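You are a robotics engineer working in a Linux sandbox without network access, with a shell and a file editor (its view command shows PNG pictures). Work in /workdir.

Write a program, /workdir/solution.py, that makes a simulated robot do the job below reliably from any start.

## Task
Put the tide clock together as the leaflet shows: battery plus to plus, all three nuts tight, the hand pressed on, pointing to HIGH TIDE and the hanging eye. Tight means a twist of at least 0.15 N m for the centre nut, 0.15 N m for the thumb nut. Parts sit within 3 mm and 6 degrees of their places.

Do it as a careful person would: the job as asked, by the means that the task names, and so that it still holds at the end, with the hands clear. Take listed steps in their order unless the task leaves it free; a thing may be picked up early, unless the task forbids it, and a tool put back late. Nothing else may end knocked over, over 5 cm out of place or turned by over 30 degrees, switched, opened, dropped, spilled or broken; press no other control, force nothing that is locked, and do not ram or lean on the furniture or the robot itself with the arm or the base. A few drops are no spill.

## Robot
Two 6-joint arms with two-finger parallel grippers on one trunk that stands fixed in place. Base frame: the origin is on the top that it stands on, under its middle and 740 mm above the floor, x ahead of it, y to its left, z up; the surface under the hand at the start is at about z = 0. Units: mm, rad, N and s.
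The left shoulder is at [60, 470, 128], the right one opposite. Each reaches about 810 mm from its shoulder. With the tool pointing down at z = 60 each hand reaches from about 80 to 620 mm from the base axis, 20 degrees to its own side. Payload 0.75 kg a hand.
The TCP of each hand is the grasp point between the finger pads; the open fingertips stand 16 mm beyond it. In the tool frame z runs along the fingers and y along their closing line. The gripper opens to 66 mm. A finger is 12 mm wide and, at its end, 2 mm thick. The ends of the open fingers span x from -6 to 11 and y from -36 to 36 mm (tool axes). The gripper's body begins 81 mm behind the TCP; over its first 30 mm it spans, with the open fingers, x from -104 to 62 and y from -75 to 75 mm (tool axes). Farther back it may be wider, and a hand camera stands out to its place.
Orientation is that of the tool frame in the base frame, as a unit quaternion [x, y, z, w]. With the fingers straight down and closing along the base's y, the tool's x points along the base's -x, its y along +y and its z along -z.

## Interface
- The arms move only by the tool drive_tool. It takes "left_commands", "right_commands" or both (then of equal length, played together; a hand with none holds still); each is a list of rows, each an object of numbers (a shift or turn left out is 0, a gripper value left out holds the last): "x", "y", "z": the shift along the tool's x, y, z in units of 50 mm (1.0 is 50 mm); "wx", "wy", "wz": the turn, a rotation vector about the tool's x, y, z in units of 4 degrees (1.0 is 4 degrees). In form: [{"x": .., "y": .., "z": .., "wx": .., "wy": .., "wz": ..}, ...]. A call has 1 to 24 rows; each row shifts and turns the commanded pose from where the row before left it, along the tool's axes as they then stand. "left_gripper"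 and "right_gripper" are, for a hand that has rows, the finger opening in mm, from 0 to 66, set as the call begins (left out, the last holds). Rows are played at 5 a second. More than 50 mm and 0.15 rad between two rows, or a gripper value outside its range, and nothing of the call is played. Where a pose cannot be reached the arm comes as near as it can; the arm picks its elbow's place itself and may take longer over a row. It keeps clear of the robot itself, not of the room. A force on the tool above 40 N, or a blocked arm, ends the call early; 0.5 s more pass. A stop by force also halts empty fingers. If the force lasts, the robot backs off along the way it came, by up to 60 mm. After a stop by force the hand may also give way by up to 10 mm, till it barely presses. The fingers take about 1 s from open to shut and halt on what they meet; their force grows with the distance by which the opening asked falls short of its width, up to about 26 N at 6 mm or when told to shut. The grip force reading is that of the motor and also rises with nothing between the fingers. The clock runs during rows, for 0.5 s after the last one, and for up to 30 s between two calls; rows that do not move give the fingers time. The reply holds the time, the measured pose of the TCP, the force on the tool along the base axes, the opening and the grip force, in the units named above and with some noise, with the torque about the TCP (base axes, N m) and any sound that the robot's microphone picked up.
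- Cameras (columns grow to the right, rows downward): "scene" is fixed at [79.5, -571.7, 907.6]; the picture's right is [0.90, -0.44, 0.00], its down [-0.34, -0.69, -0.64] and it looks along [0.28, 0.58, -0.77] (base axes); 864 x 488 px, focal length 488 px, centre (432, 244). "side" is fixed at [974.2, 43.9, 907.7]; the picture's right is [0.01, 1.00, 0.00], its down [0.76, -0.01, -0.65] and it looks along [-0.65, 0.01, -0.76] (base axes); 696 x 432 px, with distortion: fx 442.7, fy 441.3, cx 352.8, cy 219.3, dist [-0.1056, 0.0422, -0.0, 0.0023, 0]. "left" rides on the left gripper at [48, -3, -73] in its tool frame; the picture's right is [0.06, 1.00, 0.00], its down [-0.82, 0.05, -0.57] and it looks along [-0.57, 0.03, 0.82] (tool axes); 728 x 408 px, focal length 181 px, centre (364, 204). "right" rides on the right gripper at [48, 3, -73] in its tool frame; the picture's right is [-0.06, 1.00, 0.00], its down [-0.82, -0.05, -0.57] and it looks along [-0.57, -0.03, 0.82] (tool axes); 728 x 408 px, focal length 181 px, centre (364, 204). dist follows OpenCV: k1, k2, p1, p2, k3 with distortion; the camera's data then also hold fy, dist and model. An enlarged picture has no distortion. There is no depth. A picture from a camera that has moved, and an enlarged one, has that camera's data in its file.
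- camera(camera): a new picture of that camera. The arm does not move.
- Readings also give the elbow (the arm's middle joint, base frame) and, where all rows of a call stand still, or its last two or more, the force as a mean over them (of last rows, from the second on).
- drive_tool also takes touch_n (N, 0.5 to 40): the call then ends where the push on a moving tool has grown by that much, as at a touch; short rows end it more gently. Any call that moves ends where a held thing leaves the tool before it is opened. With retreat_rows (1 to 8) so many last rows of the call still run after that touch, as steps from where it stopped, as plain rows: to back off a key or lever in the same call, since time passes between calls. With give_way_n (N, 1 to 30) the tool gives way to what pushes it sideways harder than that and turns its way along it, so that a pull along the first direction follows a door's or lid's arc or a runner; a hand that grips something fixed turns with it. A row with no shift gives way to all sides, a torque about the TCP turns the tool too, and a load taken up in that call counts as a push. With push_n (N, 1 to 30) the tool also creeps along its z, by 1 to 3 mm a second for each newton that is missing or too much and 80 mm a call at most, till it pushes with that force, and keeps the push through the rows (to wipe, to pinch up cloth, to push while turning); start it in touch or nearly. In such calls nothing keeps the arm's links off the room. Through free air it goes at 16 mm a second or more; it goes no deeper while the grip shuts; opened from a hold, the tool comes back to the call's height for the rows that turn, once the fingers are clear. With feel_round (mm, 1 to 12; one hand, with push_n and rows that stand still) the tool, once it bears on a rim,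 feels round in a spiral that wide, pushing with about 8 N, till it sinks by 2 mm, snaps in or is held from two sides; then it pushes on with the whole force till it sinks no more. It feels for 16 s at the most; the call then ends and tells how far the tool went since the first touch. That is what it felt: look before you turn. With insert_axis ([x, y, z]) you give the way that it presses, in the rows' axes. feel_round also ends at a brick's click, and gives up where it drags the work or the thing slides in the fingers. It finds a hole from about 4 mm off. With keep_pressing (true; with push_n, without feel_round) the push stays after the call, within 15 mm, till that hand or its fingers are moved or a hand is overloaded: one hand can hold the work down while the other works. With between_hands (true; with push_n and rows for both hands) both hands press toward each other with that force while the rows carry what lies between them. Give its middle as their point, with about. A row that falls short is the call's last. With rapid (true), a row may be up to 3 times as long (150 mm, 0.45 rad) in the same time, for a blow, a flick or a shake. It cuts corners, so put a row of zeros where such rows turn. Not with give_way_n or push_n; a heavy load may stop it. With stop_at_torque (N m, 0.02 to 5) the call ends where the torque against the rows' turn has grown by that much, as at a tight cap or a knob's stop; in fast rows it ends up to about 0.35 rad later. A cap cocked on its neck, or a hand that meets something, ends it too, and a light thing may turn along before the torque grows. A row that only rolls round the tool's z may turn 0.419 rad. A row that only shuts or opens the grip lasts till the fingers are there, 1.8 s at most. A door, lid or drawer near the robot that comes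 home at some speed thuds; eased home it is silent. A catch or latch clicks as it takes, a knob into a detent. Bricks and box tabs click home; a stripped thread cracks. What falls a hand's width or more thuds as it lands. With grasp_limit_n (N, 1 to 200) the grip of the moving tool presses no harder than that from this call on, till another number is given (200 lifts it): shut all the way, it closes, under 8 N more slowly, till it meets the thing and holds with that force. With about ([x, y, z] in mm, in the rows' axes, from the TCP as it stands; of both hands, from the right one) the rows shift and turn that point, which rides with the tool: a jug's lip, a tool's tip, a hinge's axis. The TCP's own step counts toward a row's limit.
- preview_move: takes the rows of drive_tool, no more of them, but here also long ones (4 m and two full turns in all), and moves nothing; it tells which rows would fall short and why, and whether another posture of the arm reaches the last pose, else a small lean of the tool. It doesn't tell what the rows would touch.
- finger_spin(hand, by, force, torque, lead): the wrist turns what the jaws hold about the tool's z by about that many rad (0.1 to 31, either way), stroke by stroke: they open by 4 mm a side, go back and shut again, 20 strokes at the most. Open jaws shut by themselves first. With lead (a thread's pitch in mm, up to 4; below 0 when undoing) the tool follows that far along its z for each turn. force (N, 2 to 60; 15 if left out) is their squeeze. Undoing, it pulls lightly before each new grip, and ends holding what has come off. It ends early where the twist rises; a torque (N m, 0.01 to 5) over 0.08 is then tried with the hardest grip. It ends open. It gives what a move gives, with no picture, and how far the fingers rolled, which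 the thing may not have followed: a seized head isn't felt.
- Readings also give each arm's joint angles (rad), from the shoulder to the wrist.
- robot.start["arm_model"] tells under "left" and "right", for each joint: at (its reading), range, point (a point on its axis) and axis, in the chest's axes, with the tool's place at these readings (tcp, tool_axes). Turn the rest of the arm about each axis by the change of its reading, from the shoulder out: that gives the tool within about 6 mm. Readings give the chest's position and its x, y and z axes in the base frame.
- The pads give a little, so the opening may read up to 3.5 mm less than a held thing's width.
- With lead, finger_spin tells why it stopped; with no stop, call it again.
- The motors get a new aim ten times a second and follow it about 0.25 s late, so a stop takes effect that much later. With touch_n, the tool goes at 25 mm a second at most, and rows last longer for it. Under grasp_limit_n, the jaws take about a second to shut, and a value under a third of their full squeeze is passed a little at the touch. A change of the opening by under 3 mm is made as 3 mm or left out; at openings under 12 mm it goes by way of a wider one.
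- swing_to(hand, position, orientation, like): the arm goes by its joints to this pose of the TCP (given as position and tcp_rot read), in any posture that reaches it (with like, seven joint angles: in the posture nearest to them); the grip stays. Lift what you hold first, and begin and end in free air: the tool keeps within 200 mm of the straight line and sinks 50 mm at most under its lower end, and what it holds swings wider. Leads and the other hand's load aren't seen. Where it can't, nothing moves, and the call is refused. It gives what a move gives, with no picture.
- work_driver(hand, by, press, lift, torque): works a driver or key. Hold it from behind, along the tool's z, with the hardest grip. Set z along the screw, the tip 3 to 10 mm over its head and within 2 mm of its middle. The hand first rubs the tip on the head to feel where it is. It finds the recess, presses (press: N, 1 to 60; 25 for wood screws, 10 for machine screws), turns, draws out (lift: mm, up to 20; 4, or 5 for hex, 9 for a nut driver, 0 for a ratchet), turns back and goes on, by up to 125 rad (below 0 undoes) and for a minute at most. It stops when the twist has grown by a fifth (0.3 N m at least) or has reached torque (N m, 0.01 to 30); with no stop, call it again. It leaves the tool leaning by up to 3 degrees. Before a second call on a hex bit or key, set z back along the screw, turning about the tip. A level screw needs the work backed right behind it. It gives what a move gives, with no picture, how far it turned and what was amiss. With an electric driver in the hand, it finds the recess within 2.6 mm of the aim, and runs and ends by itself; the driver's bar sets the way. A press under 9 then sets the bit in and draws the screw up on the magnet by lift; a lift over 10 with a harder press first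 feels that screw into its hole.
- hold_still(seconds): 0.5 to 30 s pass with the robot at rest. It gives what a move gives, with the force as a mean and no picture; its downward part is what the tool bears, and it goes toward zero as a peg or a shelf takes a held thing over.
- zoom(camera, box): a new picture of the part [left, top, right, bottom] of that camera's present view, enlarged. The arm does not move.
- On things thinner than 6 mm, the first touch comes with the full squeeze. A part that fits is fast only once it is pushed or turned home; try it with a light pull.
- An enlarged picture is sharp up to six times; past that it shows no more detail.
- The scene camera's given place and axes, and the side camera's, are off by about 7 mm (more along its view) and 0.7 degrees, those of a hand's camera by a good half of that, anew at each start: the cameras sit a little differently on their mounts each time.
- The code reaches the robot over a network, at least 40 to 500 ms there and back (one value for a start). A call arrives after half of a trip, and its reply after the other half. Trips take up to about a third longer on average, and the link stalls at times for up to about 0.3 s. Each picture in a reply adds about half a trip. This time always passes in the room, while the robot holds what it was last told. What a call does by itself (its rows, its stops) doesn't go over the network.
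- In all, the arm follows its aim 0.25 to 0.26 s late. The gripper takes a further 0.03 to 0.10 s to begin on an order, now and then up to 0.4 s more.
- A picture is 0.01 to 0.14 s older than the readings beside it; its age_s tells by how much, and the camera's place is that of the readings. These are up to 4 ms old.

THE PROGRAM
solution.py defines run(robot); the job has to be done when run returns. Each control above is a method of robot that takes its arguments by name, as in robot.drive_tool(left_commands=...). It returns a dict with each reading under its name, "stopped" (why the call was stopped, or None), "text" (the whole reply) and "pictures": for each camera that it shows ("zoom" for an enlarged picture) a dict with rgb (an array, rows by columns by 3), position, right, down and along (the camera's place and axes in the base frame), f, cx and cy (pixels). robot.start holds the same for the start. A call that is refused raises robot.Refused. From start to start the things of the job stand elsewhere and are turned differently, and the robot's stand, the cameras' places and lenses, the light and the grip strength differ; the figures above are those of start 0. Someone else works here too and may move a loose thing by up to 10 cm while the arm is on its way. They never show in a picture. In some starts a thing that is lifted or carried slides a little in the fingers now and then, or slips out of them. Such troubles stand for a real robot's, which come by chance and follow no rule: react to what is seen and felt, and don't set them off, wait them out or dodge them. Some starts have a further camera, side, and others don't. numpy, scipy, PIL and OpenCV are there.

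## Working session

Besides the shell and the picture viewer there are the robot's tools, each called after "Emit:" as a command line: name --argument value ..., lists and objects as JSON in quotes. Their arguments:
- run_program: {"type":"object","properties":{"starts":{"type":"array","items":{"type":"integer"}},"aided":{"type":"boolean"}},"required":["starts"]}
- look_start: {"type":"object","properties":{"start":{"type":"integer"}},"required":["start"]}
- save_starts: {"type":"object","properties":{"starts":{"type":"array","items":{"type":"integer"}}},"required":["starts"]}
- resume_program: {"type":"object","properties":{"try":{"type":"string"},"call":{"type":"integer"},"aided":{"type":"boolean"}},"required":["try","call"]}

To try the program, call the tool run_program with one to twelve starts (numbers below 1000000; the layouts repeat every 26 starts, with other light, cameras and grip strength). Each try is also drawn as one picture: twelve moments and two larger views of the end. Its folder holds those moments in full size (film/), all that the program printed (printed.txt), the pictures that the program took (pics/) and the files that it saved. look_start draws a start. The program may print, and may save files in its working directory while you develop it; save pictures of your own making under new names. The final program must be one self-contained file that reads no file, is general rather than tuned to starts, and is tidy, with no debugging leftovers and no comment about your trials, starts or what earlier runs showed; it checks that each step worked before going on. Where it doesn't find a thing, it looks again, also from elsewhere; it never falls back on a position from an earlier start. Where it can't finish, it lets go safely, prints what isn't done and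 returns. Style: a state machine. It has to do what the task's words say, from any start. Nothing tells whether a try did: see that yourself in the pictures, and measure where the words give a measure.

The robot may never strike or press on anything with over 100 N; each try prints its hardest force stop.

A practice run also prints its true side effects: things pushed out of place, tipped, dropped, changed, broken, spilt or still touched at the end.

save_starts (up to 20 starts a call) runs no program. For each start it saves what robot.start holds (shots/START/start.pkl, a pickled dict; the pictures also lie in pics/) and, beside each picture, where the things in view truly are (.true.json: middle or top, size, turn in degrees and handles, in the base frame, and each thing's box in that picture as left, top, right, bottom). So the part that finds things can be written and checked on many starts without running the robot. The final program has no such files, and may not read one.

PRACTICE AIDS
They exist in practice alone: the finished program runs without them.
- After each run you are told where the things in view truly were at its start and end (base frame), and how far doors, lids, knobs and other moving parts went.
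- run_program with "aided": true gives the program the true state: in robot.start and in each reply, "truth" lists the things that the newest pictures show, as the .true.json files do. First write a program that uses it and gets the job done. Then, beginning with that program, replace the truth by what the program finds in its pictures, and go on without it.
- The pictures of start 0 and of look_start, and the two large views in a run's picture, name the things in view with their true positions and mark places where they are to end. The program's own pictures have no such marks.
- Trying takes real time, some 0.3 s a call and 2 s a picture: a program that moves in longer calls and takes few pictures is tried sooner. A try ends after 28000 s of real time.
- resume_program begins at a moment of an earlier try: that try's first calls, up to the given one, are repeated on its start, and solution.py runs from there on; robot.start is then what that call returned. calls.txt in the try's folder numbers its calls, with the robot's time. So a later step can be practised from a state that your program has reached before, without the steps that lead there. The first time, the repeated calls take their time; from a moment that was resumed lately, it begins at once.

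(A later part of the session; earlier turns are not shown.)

```bash
cd /workdir; wc -l src/*.py; cat src/e_arm.py
```

```text
   156 src/a_geometry.py
   283 src/b_vision.py
   179 src/c_shapes.py
   197 src/d_parts.py
   219 src/d_search.py
   367 src/e_arm.py
    66 src/f_calib.py
   272 src/g_bench.py
   509 src/h_job.py
  2248 total


# -------------------------------------------------------------------- arms

CAMERA_MOUNT = {"left": pose(turn([-0.48981, -0.46165, 1.4598]), [47.6, -2.85, -73]),
                "right": pose(turn([-0.46949, -0.49722, 1.57475]), [47.6, 2.85, -73])}
CAMERA_F, CAMERA_SIZE = 181.0, np.array([728, 408])
ERROR_SIZES = np.r_[10, 3, 2, 0.005, 0.012, 0.012,       # the arm's foot
                    0.008, 0.04, 0.04, 0.04,             # zeros of the elbow and wrist joints
                    5, 5, 5, 0.006, 0.006, 0.006]        # the camera on its mount
ROW_NAMES, ROW_UNITS = ("x", "y", "z", "wx", "wy", "wz"), np.repeat([50, 4 * DEG], 3)
OPEN, HOVER, RUN_UP = 66, 50, 22
FINGERTIPS = np.array([(3.4, -10, 16), (3.4, 10, 16)])
WIND_UP = np.array([0.015, -0.07, -0.035, 0.035, 0.06, 0.025])      # takes every joint past its slack
LIFT = np.array([0, -0.036, -0.016, 0, 0.009, 0])                   # how the joints lag on the way up
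CREEP = np.array([0, 0, 0, 0, 0.003, 0])                            # and in a slow descent


def above(T, height):
    """A tool pose raised within the plane of its fingers."""
    return shift(*height * unit(Z - T[2, 1] * T[:3, 1])) @ T


class Trouble(Exception):
    """A step did not work out; the state machine decides how to go on."""


class Arm:
    """One arm with its camera. Poses are true ones: the readings, corrected by calibration."""

    def __init__(self, robot, side, obstacles):
        self.robot, self.side, self.obstacles = robot, side, obstacles
        self.other, self.held, self.adrift, self.parked = None, None, True, False
        self.set_errors(0 * ERROR_SIZES)
        self.note(robot.start)
        self.aim, self.trail, self.tare, self.heard_snap = self.q, np.zeros(6), 0.0, False
        self.home, self.gains = pointing_down(SHOULDER[side] + (260, 0, 110)), np.ones(3)

    # ---- where it is

    def set_errors(self, errors):
        foot = shift(*SHOULDER[self.side])
        self.errors = errors
        self.base = nudge(foot, errors[:6]) @ inv(foot)
        self.zeros = np.r_[0, 0, errors[6:10]]
        self.mount = nudge(np.eye(4), errors[10:]) @ CAMERA_MOUNT[self.side]

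    def tool_at(self, q):
        return self.base @ forward(self.side, q + self.zeros)

    @property
    def tool(self):
        return self.tool_at(self.q)

    def joints_for(self, T):
        q = inverse(self.side, inv(self.base) @ T)
        return q - self.zeros if q is not None and within_limits(q - self.zeros) else None

    def note(self, reply):
        """Take the readings; the tool's pose sharpens the coarser joint angles."""
        def read(name):
            return np.array(reply[f"{self.side}_{name}"], float)

        q = np.delete(read("joint angles"), 2) * JOINT_SIGNS[self.side]
        T = forward(self.side, q)
        weights = np.repeat([0.04, 2.5], 3)
        miss = np.r_[read("position") - T[:3, 3],
                     rotvec(Rotation.from_quat(read("tcp_rot")).as_matrix() @ T[:3, :3].T)]
        J = jacobian(self.side, q, T[:3, 3]) * weights[:, None]
        self.q = q + np.linalg.solve(J.T @ J + np.eye(6), J.T @ (miss * weights))
        self.opening, self.force, self.torque = float(read("grip_width")), read("wrist_force"), read("moment")

    def call(self, control, **arguments):
        try:
            reply = getattr(self.robot, control)(**arguments)
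        except self.robot.Refused as refusal:
            raise Trouble(f"{control} was refused: {refusal}")
        self.heard_snap |= "snap" in str(reply.get("heard"))
        if f"{self.side}_position" in reply:
            for arm in (self, self.other):
                arm.note(reply)
                if reply["stopped"]:
                    arm.aim, arm.adrift = arm.q, True
        return reply

    # ---- keeping clear

    def clearance(self, T, opening, ignore=(), load=None):
        """The least room in mm around the gripper, the forearm and the load."""
        q = self.joints_for(T)
        if q is None:
            return -np.inf
        points, room = gripper_points(round(opening))
        elbow, wrist = (F[:3, 3] for F in link_frames(self.side, q)[1:3])
        points = np.r_[apply(T, points), np.linspace(elbow, wrist, 9)]
        room = np.r_[room, np.full(9, 45)]
        if load is not None:
            points, room = np.r_[points, apply(T, load)], np.r_[room, np.zeros(len(load))]
        least = (points[:, 2] - room).min()
        for thing in self.obstacles:
            if thing.T is not None and thing not in ignore:
                near = norm(points - thing.T[:3, 3], axis=1) < thing.extent + room + 40
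                if near.any():
                    gaps = thing.shape.distance(apply(inv(thing.T), points[near]))
                    least = min(least, (gaps - room[near]).min())
        return least

    def steps(self, a, b, mm, angle):
        """Joint positions from a to b, so close that no step exceeds mm or angle."""
        count = 1
        while True:
            path = np.linspace(a, b, count + 1)
            poses = [forward(self.side, q) for q in path]
            moves = np.array([between(A, B) for A, B in zip(poses, poses[1:])])
            excess = max(norm(moves[:, :3], axis=1).max() / mm, norm(moves[:, 3:], axis=1).max() / angle,
                         np.abs(b - a).max() / count / (2 * angle))
            if excess <= 1:
                return list(path[1:])
            count = max(count + 1, int(count * excess))

    def raised(self, T, height):
        """Joint angles for a pose higher up, drawn in toward the shoulder if need be."""
        inward = unit((SHOULDER[self.side] - T[:3, 3]) * [1, 1, 0])
        tries = (self.joints_for(shift(*pull * inward) @ above(T, height)) for pull in range(0, 130, 3))
        return next((q for q in tries if q is not None), None)

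    def detours(self, T):
        """Ways to T, as lists of joint positions to pass: straight, over the top, then round."""
        yield []
        tops = [[self.raised(P, max(z - P[2, 3], 0)) for P in (self.tool, T)] for z in (140, 220)]
        yield from ([q for q in top if q is not None] for top in tops)
        home = self.reach(self.home)
        for a, b in (top for top in tops if all(q is not None for q in top)):
            tucked_a, tucked_b = (np.r_[q[0], home[1:5], q[5]] for q in (a, b))
            for vias in ([np.r_[a[:5], b[5]]], [np.r_[b[:5], a[5]]], [tucked_a, tucked_b],
                         [home], [tucked_a, home], [home, tucked_b]):
                yield [a, *vias, b]

    def route(self, T):
        """Waypoints to T that keep clear of everything; only near its ends may the way be narrow."""
        load = apply(self.held.in_hand, self.held.shape.hull[::6]) if self.held else None

        def room(tool):
            return self.clearance(tool, self.opening, load=load)

        def spare(tool):
            return room(tool) - min(24, *(gap + 0.15 * norm((tool - end)[:2, 3]) for end, gap in ends))

        goal = self.joints_for(T)
        if goal is None:
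            return None
        here = np.clip(self.q, JOINT_LOW + 1e-3, JOINT_HIGH - 1e-3)
        ends = [(end, room(end)) for end in (self.tool_at(here), T)]
        for slack in (2, 7):
            for vias in self.detours(T):
                stops = [here, *vias, goal]
                path = (q for a, b in zip(stops, stops[1:]) for q in self.steps(a, b, 25, 0.25))
                if all(spare(self.tool_at(q)) > -slack for q in path):
                    return stops[1:]
        return None

    # ---- moving

    def drive(self, aims, opening=None):
        """Command these joint positions, one per row. Returns why it stopped, if it did."""
        poses = [forward(self.side, q) for q in (self.aim, *aims)]
        rows = [dict(zip(ROW_NAMES, (between(A, B) / ROW_UNITS).tolist())) for A, B in zip(poses, poses[1:])]
        options = {} if opening is None else {f"{self.side}_gripper": float(opening)}
        for first in range(0, len(rows), 24):
            reply = self.call("drive_tool", **{f"{self.side}_commands": rows[first:first + 24]}, **options)
            stopped = reply["stopped"] or ("out of reach" if "out of reach" in reply["text"] else None)
            if stopped:
                self.aim, self.adrift = self.q, True
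                return stopped
        self.aim = aims[-1]

    def move(self, aims):
        if stopped := self.drive(aims):
            raise Trouble(f"the {self.side} arm was stopped: {stopped}")

    def swing(self, q):
        """A move by the joints, after which the commanded pose is known for sure."""
        T = forward(self.side, q)
        reply = self.call("swing_to", hand=self.side, position=T[:3, 3].tolist(),
                          orientation=Rotation.from_matrix(T[:3, :3]).as_quat().tolist(),
                          like=np.insert(q * JOINT_SIGNS[self.side], 2, 0).tolist())
        if reply["stopped"]:
            raise Trouble(f"the {self.side} arm was stopped: {reply['stopped']}")
        self.aim, self.adrift = q, False

    def travel(self, T, rest=2):
        """Go through free air to T and rest there for so many rows; the other arm makes room."""
        if T is not self.home:
            self.other.park()
        route, self.parked = self.route(T), False
        if route is None:
            raise Trouble(f"the {self.side} arm has no free way to {T[:3, 3].round()}")
        path = [q + LIFT for a, b in zip([self.q, *route], route) for q in self.steps(a, b, 42, 0.13)]
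        if self.adrift:
            self.swing(path[0])
        self.move(self.steps(self.aim, path[0], 42, 0.13) + path[1:] + path[-1:] * rest)

    def hover(self, T, height):
        top = self.raised(T, height)
        self.travel(T if top is None else self.tool_at(top), rest=4)

    def park(self):
        if not self.parked or self.tool[2, 3] < self.home[2, 3] - 60:
            self.travel(self.home, rest=0)
            self.parked = True

    def reach(self, T):
        q = self.joints_for(T)
        if q is None:
            raise Trouble(f"the {self.side} arm can't reach {T[:3, 3].round()}")
        return q

    def with_wrist_at(self, T, angle, centre):
        """Pose T turned about its z through one of its points till the wrist stands at an angle."""
        q = inverse(self.side, inv(self.base) @ T)
        if q is None:
            raise Trouble(f"the {self.side} arm can't reach {T[:3, 3].round()}")
        return T @ shift(*centre) @ spin(Z, angle + self.zeros[5] - q[5]) @ shift(*-centre)

    def rise(self, height, rest=2):
        """Draw straight back, the way the fingers came."""
        start, path = self.tool, [self.aim]
        for stage in np.linspace(0, height, int(height / 14) + 2):
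            if (q := self.raised(start, stage)) is not None:
                path += self.steps(path[-1], q + self.trail + LIFT, 42, 0.13)
        self.move(path[1:] + path[-1:] * rest)
        if self.tool[2, 3] < start[2, 3] + height - 25:
            raise Trouble(f"the {self.side} hand doesn't come free")

    def column(self, T, heights):
        """Commands that bring the tool down through these heights over T.

        Far out the shoulder would have to turn back on the way, and would stick:
        there it stays as it is, and the other joints make up for it.
        """
        goal, aims = self.reach(T), []
        for height in heights:
            q = self.raised(T, height)
            backward = np.sign(height) * max(np.sign(height) * (q[1] - goal[1]), 0)
            J = jacobian(self.side, q, forward(self.side, q)[:3, 3]) * np.repeat([1, 200], 3)[:, None]
            others = np.linalg.lstsq(np.delete(J, 1, axis=1), J[:, 1] * backward, rcond=None)[0]
            aims.append(q + np.insert(others, 1, -backward) + self.trail)
        return aims

    def descend(self, T):
        """Come down onto T so that every joint arrives from the same side each time."""
        path = self.column(T, (RUN_UP, RUN_UP / 2, 0, 0, 0))
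        wound = path[0] + WIND_UP
        stops = [self.aim, self.q + LIFT, path[0] + LIFT, wound]
        run_in = [q for a, b, mm in zip(stops, stops[1:], (42, 20, 42)) for q in self.steps(a, b, mm, 0.13)]
        self.move([*run_in, *np.linspace(wound, path[0], 4)[:-1], *path])

    def miss(self, T, points=FINGERTIPS):
        """How far points of the tool are from where pose T has them: sideways, and up or down."""
        gaps = apply(self.tool, points) - apply(T, points)
        return np.array([norm(gaps[:, :2], axis=1).max(), abs(gaps[:, 2].mean())])

    @property
    def push(self):
        return self.force[2] - self.tare

    def lower(self, T, tolerance, points=FINGERTIPS):
        """Bring the tool to T. The joints stick, so a miss is mended by coming down anew."""
        self.heard_snap = False
        if self.miss(T).max() > 25:
            self.trail = np.zeros(6)
            self.descend(above(T, 20))
            self.trail, self.tare = self.aim - self.q, self.force[2]
        for i in range(10):
            self.descend(T)
            if self.push > 12:
                raise Trouble(f"the {self.side} hand met something")
            if np.all(self.miss(T, points) < np.multiply(tolerance, 1 + max(i - 2, 0) / 6)):
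                break
            self.trail = self.trail + np.clip(self.reach(T) - self.q, -0.03, 0.03) / min(1.3 + i / 2, 2.5)

    def sink(self, T):
        """Go on straight down to T and a little beyond, in stages, till the tool is held up."""
        start = self.tool[2, 3] - T[2, 3]
        heights = np.linspace(start, -6, int(max(start, 0) / 6) + 3)
        aims = self.column(above(T, start), heights - start)
        for height, q in zip(heights[1:], aims[1:] + (self.aim - aims[0] + CREEP)):
            stopped = self.drive([q] * 3)
            if stopped or self.push > 5 or self.tool[2, 3] - T[2, 3] > height + 6:
                break

    def bear(self, force):
        """Lean on what the tool stands on with so many N, or till it snaps in."""
        for _ in range(8):
            missing = min((10 if self.heard_snap else force) - self.push, 8)
            rates = jacobian(self.side, self.q, apply(forward(self.side, self.q), 12 * Z))[2] / 1000
            aim = self.aim - missing * rates / JOINT_STIFFNESS
            if missing < 2 or self.drive([(self.aim + aim) / 2] + [aim] * 3):
                break

    def withdraw(self):
        """Ease off, open the fingers a little, draw them back, and open them wide."""
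        if self.tool[2, 3] < 120:
            self.drive(self.steps(self.aim, self.q + self.trail, 10, 0.1))
            self.grip(min(self.opening + 11, OPEN))
            self.rise(HOVER + 10)
        if self.opening < OPEN - 3:
            self.grip(OPEN)

    def let_go(self):
        self.held.T, self.held = self.tool @ self.held.in_hand, None
        self.withdraw()

    def set_down(self):
        """Lower the load, if there is one, onto whatever is under it."""
        if self.held:
            self.sink(above(self.tool, -self.held.lowest(self.tool @ self.held.in_hand)))
            self.let_go()

    def roll(self, angle, opening=None, step=0.4):
        """Set the fingers, then turn the wrist alone; above 0 is clockwise, seen from above."""
        aims = np.linspace(self.aim, self.aim + angle * np.eye(6)[5], int(abs(angle) / step) + 2)
        return self.drive(list(aims), opening)

    def twist(self, angle, axle):
        """Turn the tool slowly clockwise about the z of a frame that rides on it."""
        A = self.tool_at(self.aim) @ axle
        turns = np.linspace(0, -angle, int(abs(angle) / 0.13) + 2)[1:]
        aims = [self.reach(A @ spin(Z, a) @ inv(axle)) for a in turns]
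        self.move(aims + aims[-1:] * 3)

    def grip(self, opening, rows=1):
        self.drive([self.aim] * rows, opening)

    # ---- looking

    def picture(self, box):
        low = np.clip(np.round(box[:2]), 0, CAMERA_SIZE - 40)
        high = np.clip(np.round(box[2:]), low + 40, CAMERA_SIZE)
        reply = self.call("zoom", camera=self.side, box=[int(edge) for edge in (*low, *high)])
        view = View(reply["pictures"]["zoom"])
        q = inverse(self.side, view.T @ inv(CAMERA_MOUNT[self.side]))
        view.q = self.q if q is None else q
        view.arm, view.fingers = self, finger_shape(self.opening)
        return self.place(view)

    def place(self, view):
        """Give a picture its colours and its camera's pose, by the present calibration."""
        view.develop(self.gains)
        view.tool = self.tool_at(view.q)
        view.T = view.tool @ self.mount
        view.screens = [(view.fingers, view.tool, 1.0 if self.errors.any() else 8.0)]
        return view

    def look(self, points, margin):
        """An enlarged picture of these points and so many mm around them."""
        c = apply(inv(self.tool @ self.mount), np.atleast_2d(points))
        depth = np.maximum(c[:, 2:], 30)
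        low = (CAMERA_F * (c[:, :2] - margin) / depth).min(0)
        high = (CAMERA_F * (c[:, :2] + margin) / depth).max(0)
        middle, half = (low + high + CAMERA_SIZE) / 2, np.maximum((high - low) / 2, CAMERA_SIZE / 12)
        return self.picture(np.r_[middle - half, middle + half])

    def vantage(self, point, distance, yaw, lean=0.0, aside=0.0):
        """The tool pose from which the camera sees a point clear of the fingers."""
        T = pointing_down(0 * Z, yaw, lean)
        return shift(*(point - apply(T, self.mount[:3, 3] + distance * unit(np.array([-0.22, aside, 1]))))) @ T
```

```bash
cd /workdir; sed -n 1,420p src/h_job.py
```

```text
# ---------------------------------------------------------------- planning

RIGHTING_LEANS = [(-33, 68), (-33, 47), (47, -33), (-20, 47), (0, 0), (20, 20), (-20, -20)]
PAD_MIDDLE = 3.4


class Plan:
    """Who takes a part and how, where it is to be put, and on which seat of the back, if on any."""

    def __init__(self, cost, arm=None, grasp=None, opening=None, place=None):
        self.cost, self.arm, self.grasp, self.opening, self.place = cost, arm, grasp, opening, place
        self.seat = None


def strain(arm, T, opening, part, headroom=HOVER):
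    """How awkward a tool pose is: infinite where it is out of reach or collides."""
    q, top = arm.joints_for(T), arm.joints_for(above(T, headroom + 3))
    if q is None or top is None:
        return np.inf
    room = min(arm.clearance(above(T, height), opening, [part]) for height in (0, 25))
    if room < 0.3:
        return np.inf
    room_over = arm.clearance(above(T, headroom), opening, [part])
    return (3 * ramp(q[2], 1.0, 0.4) + 2 * ramp(q[4], 0.5, 0.1) + abs(q[3]) + 0.1 * abs(q[5])
            + ramp(abs(q[5]), 2.4, 3) + 1.5 * ramp(room, 2.5, 0) + 2 * ramp(room_over, 15, 0))


def best_plan(arms, grasps, part, T, places):
    """The easiest way to bring a part from pose T, or from the hand, to one of the places."""
    best, known = Plan(np.inf), {}

    def strain_at(arm, tool, opening):
        key = (arm.side, *tool.round(2).ravel())
        if key not in known:
            known[key] = strain(arm, tool, opening, part, HOVER + part.entry)
        return known[key]

    for grasp, arm, gap in product(sorted(grasps, key=lambda grasp: grasp.cost), arms, (16, 9)):
        cost, opening = grasp.cost + (gap < 16), min(grasp.width + gap, OPEN)
        if cost < best.cost and T is not None:
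            cost += strain(arm, T @ grasp.T, opening, part)
            cost += sum(2 * ramp(norm(between(failed, T @ grasp.T) / np.repeat([25, 0.4], 3)), 1, 0)
                        for failed in part.failed_grasps)
        if cost < best.cost:
            costs = [cost + strain_at(arm, place @ grasp.T, grasp.width + 8) for place in places]
            if min(costs) < best.cost:
                best = Plan(min(costs), arm, grasp, opening, places[np.argmin(costs)])
    return best


def mounting_plan(bench, part, T):
    """Nuts are turned by the wrist, so they have to be held square, and by the nearer arm."""
    places = [bench.back.T @ seat for seat in part.seats]
    arms = [bench.arm_for(places[0][:3, 3])] if part.is_nut else bench.arms
    grasps = [grasp for grasp in part.grasps if grasp.width == part.width and not (part.is_nut and grasp.lean)]
    plan = best_plan(arms, grasps, part, T, places)
    plan.seat = inv(bench.back.T) @ plan.place if plan.arm else None
    return plan


def handy_spots(bench, part, start, count):
    """Free spots within easy reach of the arms that have to handle the part."""
    spots = bench.free_spots(part.extent + 14)
    ends = (start, apply(bench.back.T @ part.seats[0], part.face))
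    shoulders = [SHOULDER[bench.arm_for(end).side] for end in ends]
    stretch = np.max([np.abs(norm((spots - shoulder)[:, :2], axis=1) - 350) for shoulder in shoulders], axis=0)
    rank = np.maximum(stretch, 90) + 0.05 * norm(spots - start, axis=1) + 60 * ramp(norm(spots, axis=1), 190, 90)
    for _ in range(min(count, len(spots))):
        spot = spots[rank.argmin()]
        rank[norm(spots - spot, axis=1) < 30] += 1000
        yield spot


def relay_plan(bench, arms, grasps, part):
    """A way to lay the part on a free spot from which it is easily mounted."""
    best = Plan(np.inf)
    for spot in handy_spots(bench, part, arms[0].tool[:3, 3] if part.T is None else part.spot, 8):
        places = [part.lying(spot, yaw) for yaw in angles(8)]
        costs = np.array([mounting_plan(bench, part, T).cost for T in places[:1 if part.is_nut else 8]])
        if costs.min() < best.cost:
            easy = [T for T, cost in zip(places, np.resize(costs, 8)) if cost < costs.min() + 0.5]
            plan = best_plan(arms, grasps, part, part.T, easy)
            plan.cost += costs.min()
            best = min(best, plan, key=lambda plan: plan.cost)
    return best


def headway(tool, ground):
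    """How much a tool has to be raised for its fingertips to clear the ground."""
    return max(ground + 1.5 - apply(tool, grid([-6, 9], [0], [16]))[:, 2].min(), 0)


def tipping_plan(bench, part, start, spots, yaws):
    """A fallen part is taken with the hand leaning one way, and put down with it leaning the other."""
    T, best = start @ spin(Z, np.arctan2(start[2, 1], start[2, 0]) * part.is_nut), Plan(np.inf)
    for (before, after), (point, axis, width), way in product(np.radians(RIGHTING_LEANS), part.holds, (1, -1)):
        x, y, slope = way * T[:3, :3] @ axis
        tool = pointing_down(apply(T, point), np.arctan2(x, -y), before) @ shift(-PAD_MIDDLE, 0, -14)
        grasp = Grasp(inv(start) @ above(tool, headway(tool, max(part.lowest(T), 0))), width)
        turned = pose(pointing_down(0 * Z, 0, after) @ inv(grasp.T))
        grasp.cost = 10 * tilt_of(turned) + abs(slope) * width / 2
        fits = finger_shape(width + 2).distance(apply(inv(grasp.T), part.shape.points)).min() > 0
        if fits and abs(slope) < 0.3 and grasp.cost < best.cost and tilt_of(turned) < tilt_of(T) + 0.1:
            lift = headway(part.lying(0 * Z, 0, turned) @ grasp.T, 0)
            places = [part.lying(spot + lift * Z, yaw, turned) for spot in spots for yaw in yaws]
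            best = min(best, best_plan(bench.arms, [grasp], part, start, places), key=lambda plan: plan.cost)
    return best


def righting_plan(bench, part):
    """Where one move can't right a part, it is laid in the open, turned so that the next one can."""
    spots, yaws = list(handy_spots(bench, part, part.spot, 3)), angles(8)
    plan = tipping_plan(bench, part, part.T, spots, yaws)
    if plan.arm is None or not part.fallen(plan.place):
        return plan
    firsts = [plan] + [tipping_plan(bench, part, part.T, spots, [yaw]) for yaw in yaws]
    return min((first for first in firsts if first.arm),
               key=lambda first: first.cost + tipping_plan(bench, part, first.place, spots, yaws).cost)


# ------------------------------------------------------- the state machine

NUT_OPENING, PUSH = 38, 31
EIGHTH, WRIST_END = np.pi / 4, 2.96
STROKE, NUT_AXLE = 7 * EIGHTH, shift(PAD_MIDDLE) @ DOWN
TIGHT, REQUIRED = 0.28, 0.15        # N m over a free nut's drag: the aim, and the least that counts
TWIST_RATE = 0.8                    # N m per rad, once a nut is on its seat
DIAL_LEAD = 0.8 * DEG               # tightening drags the dial back by about this much
NUDGES = [0 * Z, 0 * Z, *ring(0.9, 0, count=4)[[0, 2, 1, 3]]]


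class State(Enum):
    SURVEY = auto()
    CALIBRATE = auto()
    LOCATE_BACK = auto()
    CHOOSE = auto()
    LOCATE = auto()
    CHECK = auto()
    ACCEPT = auto()
    PLAN_PICK = auto()
    PICK = auto()
    LAY_DOWN = auto()
    CARRY = auto()
    ALIGN = auto()
    INSERT = auto()
    PRESS = auto()
    TURN_DIAL = auto()
    SCREW = auto()
    TIGHTEN = auto()
    LOOSEN = auto()
    RECOVER = auto()
    FINISH = auto()
    END = auto()


PATIENCE = {State.SURVEY: 3, State.PICK: 16, State.RECOVER: 14, State.PRESS: 5, State.TIGHTEN: 8}


class Job:
    """Each state is a method that does one step, checks it, and names the next state."""

    def __init__(self, robot):
        self.bench, self.state, self.visits = Bench(robot), State.SURVEY, Counter()
        self.part = self.plan = self.arm = self.origin = None
        self.misses, self.wound, self.drags, self.heights = 0, -STROKE / 2, [0.04], []
        self.dial_in_doubt = False

    def step(self):
        self.visits[self.state, self.part] += 1
        if self.visits[self.state, self.part] > PATIENCE.get(self.state, 45):
            self.state = State.FINISH
        try:
            self.state = getattr(self, self.state.name.lower())()
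        except Exception as trouble:
            print(f"{self.state.name}: {trouble}")
            self.state = State.RECOVER

    # ---- finding out what is to be done

    def survey(self):
        bench = self.bench
        bench.leaflet.T = bench.back.T = None
        for arm in bench.arms:
            arm.set_errors(0 * ERROR_SIZES)
        bench.survey()
        bench.find_fixture(bench.leaflet, 0.5)
        bench.find_fixture(bench.back, 0.25)
        return State.CALIBRATE

    def calibrate(self):
        bench = self.bench
        bench.leaflet.T = bench.leaflet.T @ shift(-40)
        for arm, freedom in zip(bench.arms, (30, 0.001)):
            bench.calibrate(arm, freedom)
        bench.chart()
        return State.CHOOSE

    def locate_back(self):
        self.bench.locate(self.bench.back)
        return State.CARRY if self.arm and self.arm.held else State.CHOOSE

    def choose(self):
        self.part = next((part for part in self.bench.parts if not part.mounted), None)
        return State.LOCATE if self.part else State.FINISH

    def locate(self):
        self.bench.locate(self.part)
        return State.CHECK

    def check(self):
        """Judge by where the part is what it needs next."""
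        bench, part = self.bench, self.part
        aside, height, tilt, yaw = bench.offset(part, part.T)
        seated = aside < 3.5 and abs(height) < 2.2 and tilt < (9 if part.is_nut else 5) * DEG
        if part.is_nut and aside < 6 and abs(height) < part.thread + 2.5 and not (part.fast and seated):
            return State.SCREW
        if part.crown and aside < 2.5 and -2 < height < 8 and abs(yaw) < 4 * DEG and (height > 1.5 or not part.fast):
            return State.PRESS
        if part is bench.dial and seated and bench.centre_nut.fast and abs(yaw) > 4 * DEG:
            return State.LOOSEN
        if part is bench.dial and seated and not bench.centre_nut.fast and abs(yaw - DIAL_LEAD) > 2.2 * DEG:
            return State.TURN_DIAL
        if seated and (part.is_nut or abs(yaw) < 5.5 * DEG):
            return State.ACCEPT
        if part.seat is None:
            return State.PLAN_PICK
        part.seat = None        # it ought to be in place: a second look, before it is taken again
        return State.LOCATE_BACK

    def accept(self):
        bench, part = self.bench, self.part
        bench.set_mounted(part, True)
        if part in (bench.centre_nut, bench.hand):
            bench.unite(part)
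        else:
            bench.doubt_movement(part)
        return State.CHOOSE

    def plan_pick(self):
        bench, part = self.bench, self.part
        if part.fallen(part.T):
            self.plan = righting_plan(bench, part)
        else:
            direct = mounting_plan(bench, part, part.T)
            relay = relay_plan(bench, bench.arms, part.grasps, part) if direct.cost > 3 else Plan(np.inf)
            self.plan = direct if direct.cost < relay.cost + 2 else relay
        if self.plan.arm is None:
            raise Trouble(f"neither hand can get at the {part.name}")
        self.arm = self.plan.arm
        return State.PICK

    # ---- moving a part

    def pick(self):
        bench, part, arm, plan = self.bench, self.part, self.arm, self.plan
        arm.hover(part.T @ plan.grasp.T, HOVER)
        if not bench.glance(arm, part, spread(1.5, 0.5), (-3, 3)):
            return State.LOCATE
        part.failed_grasps.append(part.T @ plan.grasp.T)
        arm.grip(plan.opening)
        arm.lower(part.T @ plan.grasp.T, (1.2, 1.2))
        arm.grip(0, rows=3)
        if abs(arm.opening - plan.grasp.width + 1) > 2.2:
            raise Trouble(f"the fingers missed the {part.name}")
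        self.origin, self.misses = part.T, 0
        part.as_taken = part.in_hand = inv(arm.tool) @ part.T
        part.T, part.fast, arm.held = None, False, part
        arm.rise(HOVER + 10, rest=3)
        part.failed_grasps.pop()
        if plan.seat is None:
            return State.LAY_DOWN
        bench.watch_load(arm)
        return State.CARRY

    def lay_down(self):
        goal = self.plan.place @ self.plan.grasp.T
        self.arm.hover(goal, HOVER + 10)
        with suppress(Trouble):
            self.arm.lower(above(goal, 10), (4, 3))
        self.arm.set_down()
        if self.misses:
            self.bench.doubt_movement(self.part)
        return State.CHOOSE

    def start_over(self):
        """Lay the held part down, so as to take it anew."""
        planned = self.plan.grasp
        self.plan = relay_plan(self.bench, [self.arm], [Grasp(inv(self.part.in_hand), planned.width)], self.part)
        if self.plan.arm is None:
            self.plan = Plan(0, self.arm, planned, place=self.origin)
        return State.LAY_DOWN

    def over_seat(self, height):
        """The tool's pose that holds the part so high over its seat; after a miss, a little aside."""
        aside = NUDGES[self.misses % len(NUDGES)]
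        return shift(*aside + height * Z) @ self.bench.back.T @ self.plan.seat @ inv(self.part.in_hand)

    def carry(self):
        bench, part, arm, plan = self.bench, self.part, self.arm, self.plan
        if part.is_nut:
            if tilt_of(DOWN @ part.in_hand) > 6 * DEG:
                return self.start_over()
            tool = arm.with_wrist_at(self.over_seat(0), -STROKE / 2, part.in_hand[:3, 3])
            plan.seat = upright(plan.seat[:3, 3], yaw_of(inv(bench.back.T) @ tool @ part.in_hand))
        arm.hover(self.over_seat(part.entry), HOVER)
        bench.watch_load(arm)
        bench.watch_back(arm)
        return State.ALIGN

    def align(self):
        """Bring the part to just over the place where it enters, and see that it is in line."""
        bench, part, arm = self.bench, self.part, self.arm
        for _ in range(3):
            arm.lower(self.over_seat(part.entry + 3.5), (0.6, 2), apply(part.in_hand, part.guides))
            bench.watch_load(arm)
            bench.watch_back(arm)
            goal = self.over_seat(part.entry + 3.5)
            aside, _ = arm.miss(goal, apply(part.in_hand, part.guides))
            if aside < 1 and abs(yaw_of(goal @ inv(arm.tool))) < 1.5 * DEG:
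                break
        return State.INSERT

    def insert(self):
        bench, part, arm = self.bench, self.part, self.arm
        part.seat = self.plan.seat
        arm.sink(self.over_seat(part.thread))
        if not arm.heard_snap:
            bench.watch_load(arm)
            _, height, _, yaw = bench.offset(part, arm.tool @ part.in_hand)
            if height > part.perch or part.crown and abs(yaw) > 3 * DEG:
                return self.try_again()
        if part.is_nut:
            return self.start_thread()
        if part.crown:
            arm.bear(PUSH)
            part.fast = arm.heard_snap
        arm.let_go()
        return State.LOCATE_BACK

    def try_again(self):
        self.misses += 1
        self.arm.rise(self.over_seat(self.part.entry + HOVER)[2, 3] - self.arm.tool[2, 3], rest=4)
        if self.misses % len(NUDGES) == 0:
            return self.start_over()
        stretched = self.arm is not self.bench.arm_for(self.bench.back.spot)
        return State.CARRY if self.part.crown or stretched and self.misses % 2 else State.LOCATE_BACK

    # ---- finishing a part in its place

    def touch(self, point, opening, ahead):
        """Set the fingertips down about a point. Returns the arm that did."""
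        arm = self.bench.arm_for(point)
        T = arm.with_wrist_at(pointing_down(point) @ shift(-ahead, 0, -16), 0, ahead * X)
        arm.hover(T, HOVER + 15)
        arm.grip(opening)
        arm.lower(above(T, 5), (1, 2))
        arm.sink(T)
        return arm

    def press(self):
        """Push a part home with the shut fingertips."""
        part = self.part
        arm = self.touch(part.T[:3, 3] + part.crown * Z, 0, PAD_MIDDLE)
        arm.bear(PUSH)
        part.fast = True
        arm.withdraw()
        return State.LOCATE_BACK

    def turn_dial(self):
        """Turn the loose dial with both fingertips on its face."""
        dial = self.part
        yaw = self.bench.offset(dial, dial.T)[3] - DIAL_LEAD
        arm = self.touch(dial.spot, OPEN, 0)
        arm.roll(np.clip(yaw + 0.01 * np.sign(yaw), -2.5, 2.5), step=0.05)
        arm.withdraw()
        dial.T = dial.T @ spin(Z, -yaw)
        return State.LOCATE_BACK

    # ---- nuts

    def start_thread(self):
        nut, arm = self.part, self.arm
        with suppress(Trouble):
            arm.twist(STROKE, nut.in_hand)
            arm.bear(6)
            self.bench.watch_load(arm)
        if self.bench.offset(nut, arm.tool @ nut.in_hand)[1] > nut.thread + 1.5:
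            return self.try_again()
        self.drags, self.heights, self.dial_in_doubt = [0.04], [], nut is self.bench.centre_nut
        self.note_flats()
        arm.let_go()
        return State.SCREW

    def note_flats(self):
        """Work out how far the wrist can wind back so that the fingers meet the nut's flats."""
        past_flats = EIGHTH / 2 * ramp(self.arm.opening / self.part.width, 0.945, 0.98)
        self.wound = (self.arm.aim[5] - past_flats + WRIST_END) % EIGHTH - WRIST_END

    def wind_back(self):
        self.note_flats()
        self.arm.roll(self.wound - self.arm.aim[5], NUT_OPENING)

    def nut_grip(self, ahead):
        """The tool's pose round the nut, with the wrist wound back."""
        T = pointing_down(self.part.T[:3, 3] + 5 * Z) @ shift(-ahead, 0, -16)
        return self.arm.with_wrist_at(T, self.wound, ahead * X)

    def sight_nut(self):
        """Look at the nut from over it. Returns its height above its seat."""
        bench, nut, arm = self.bench, self.part, self.arm
        if norm(arm.tool[:3, 3] - nut.spot) > 30:
            arm.hover(self.nut_grip(0), HOVER)
            arm.grip(NUT_OPENING)
        if not bench.glance(arm, nut, spread(2, 0.3), (-4, 0, 4)):
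            raise Trouble(f"the {nut.name} isn't on its thread")
        return bench.offset(nut, nut.T)[1]

    def bear_on_nut(self):
```

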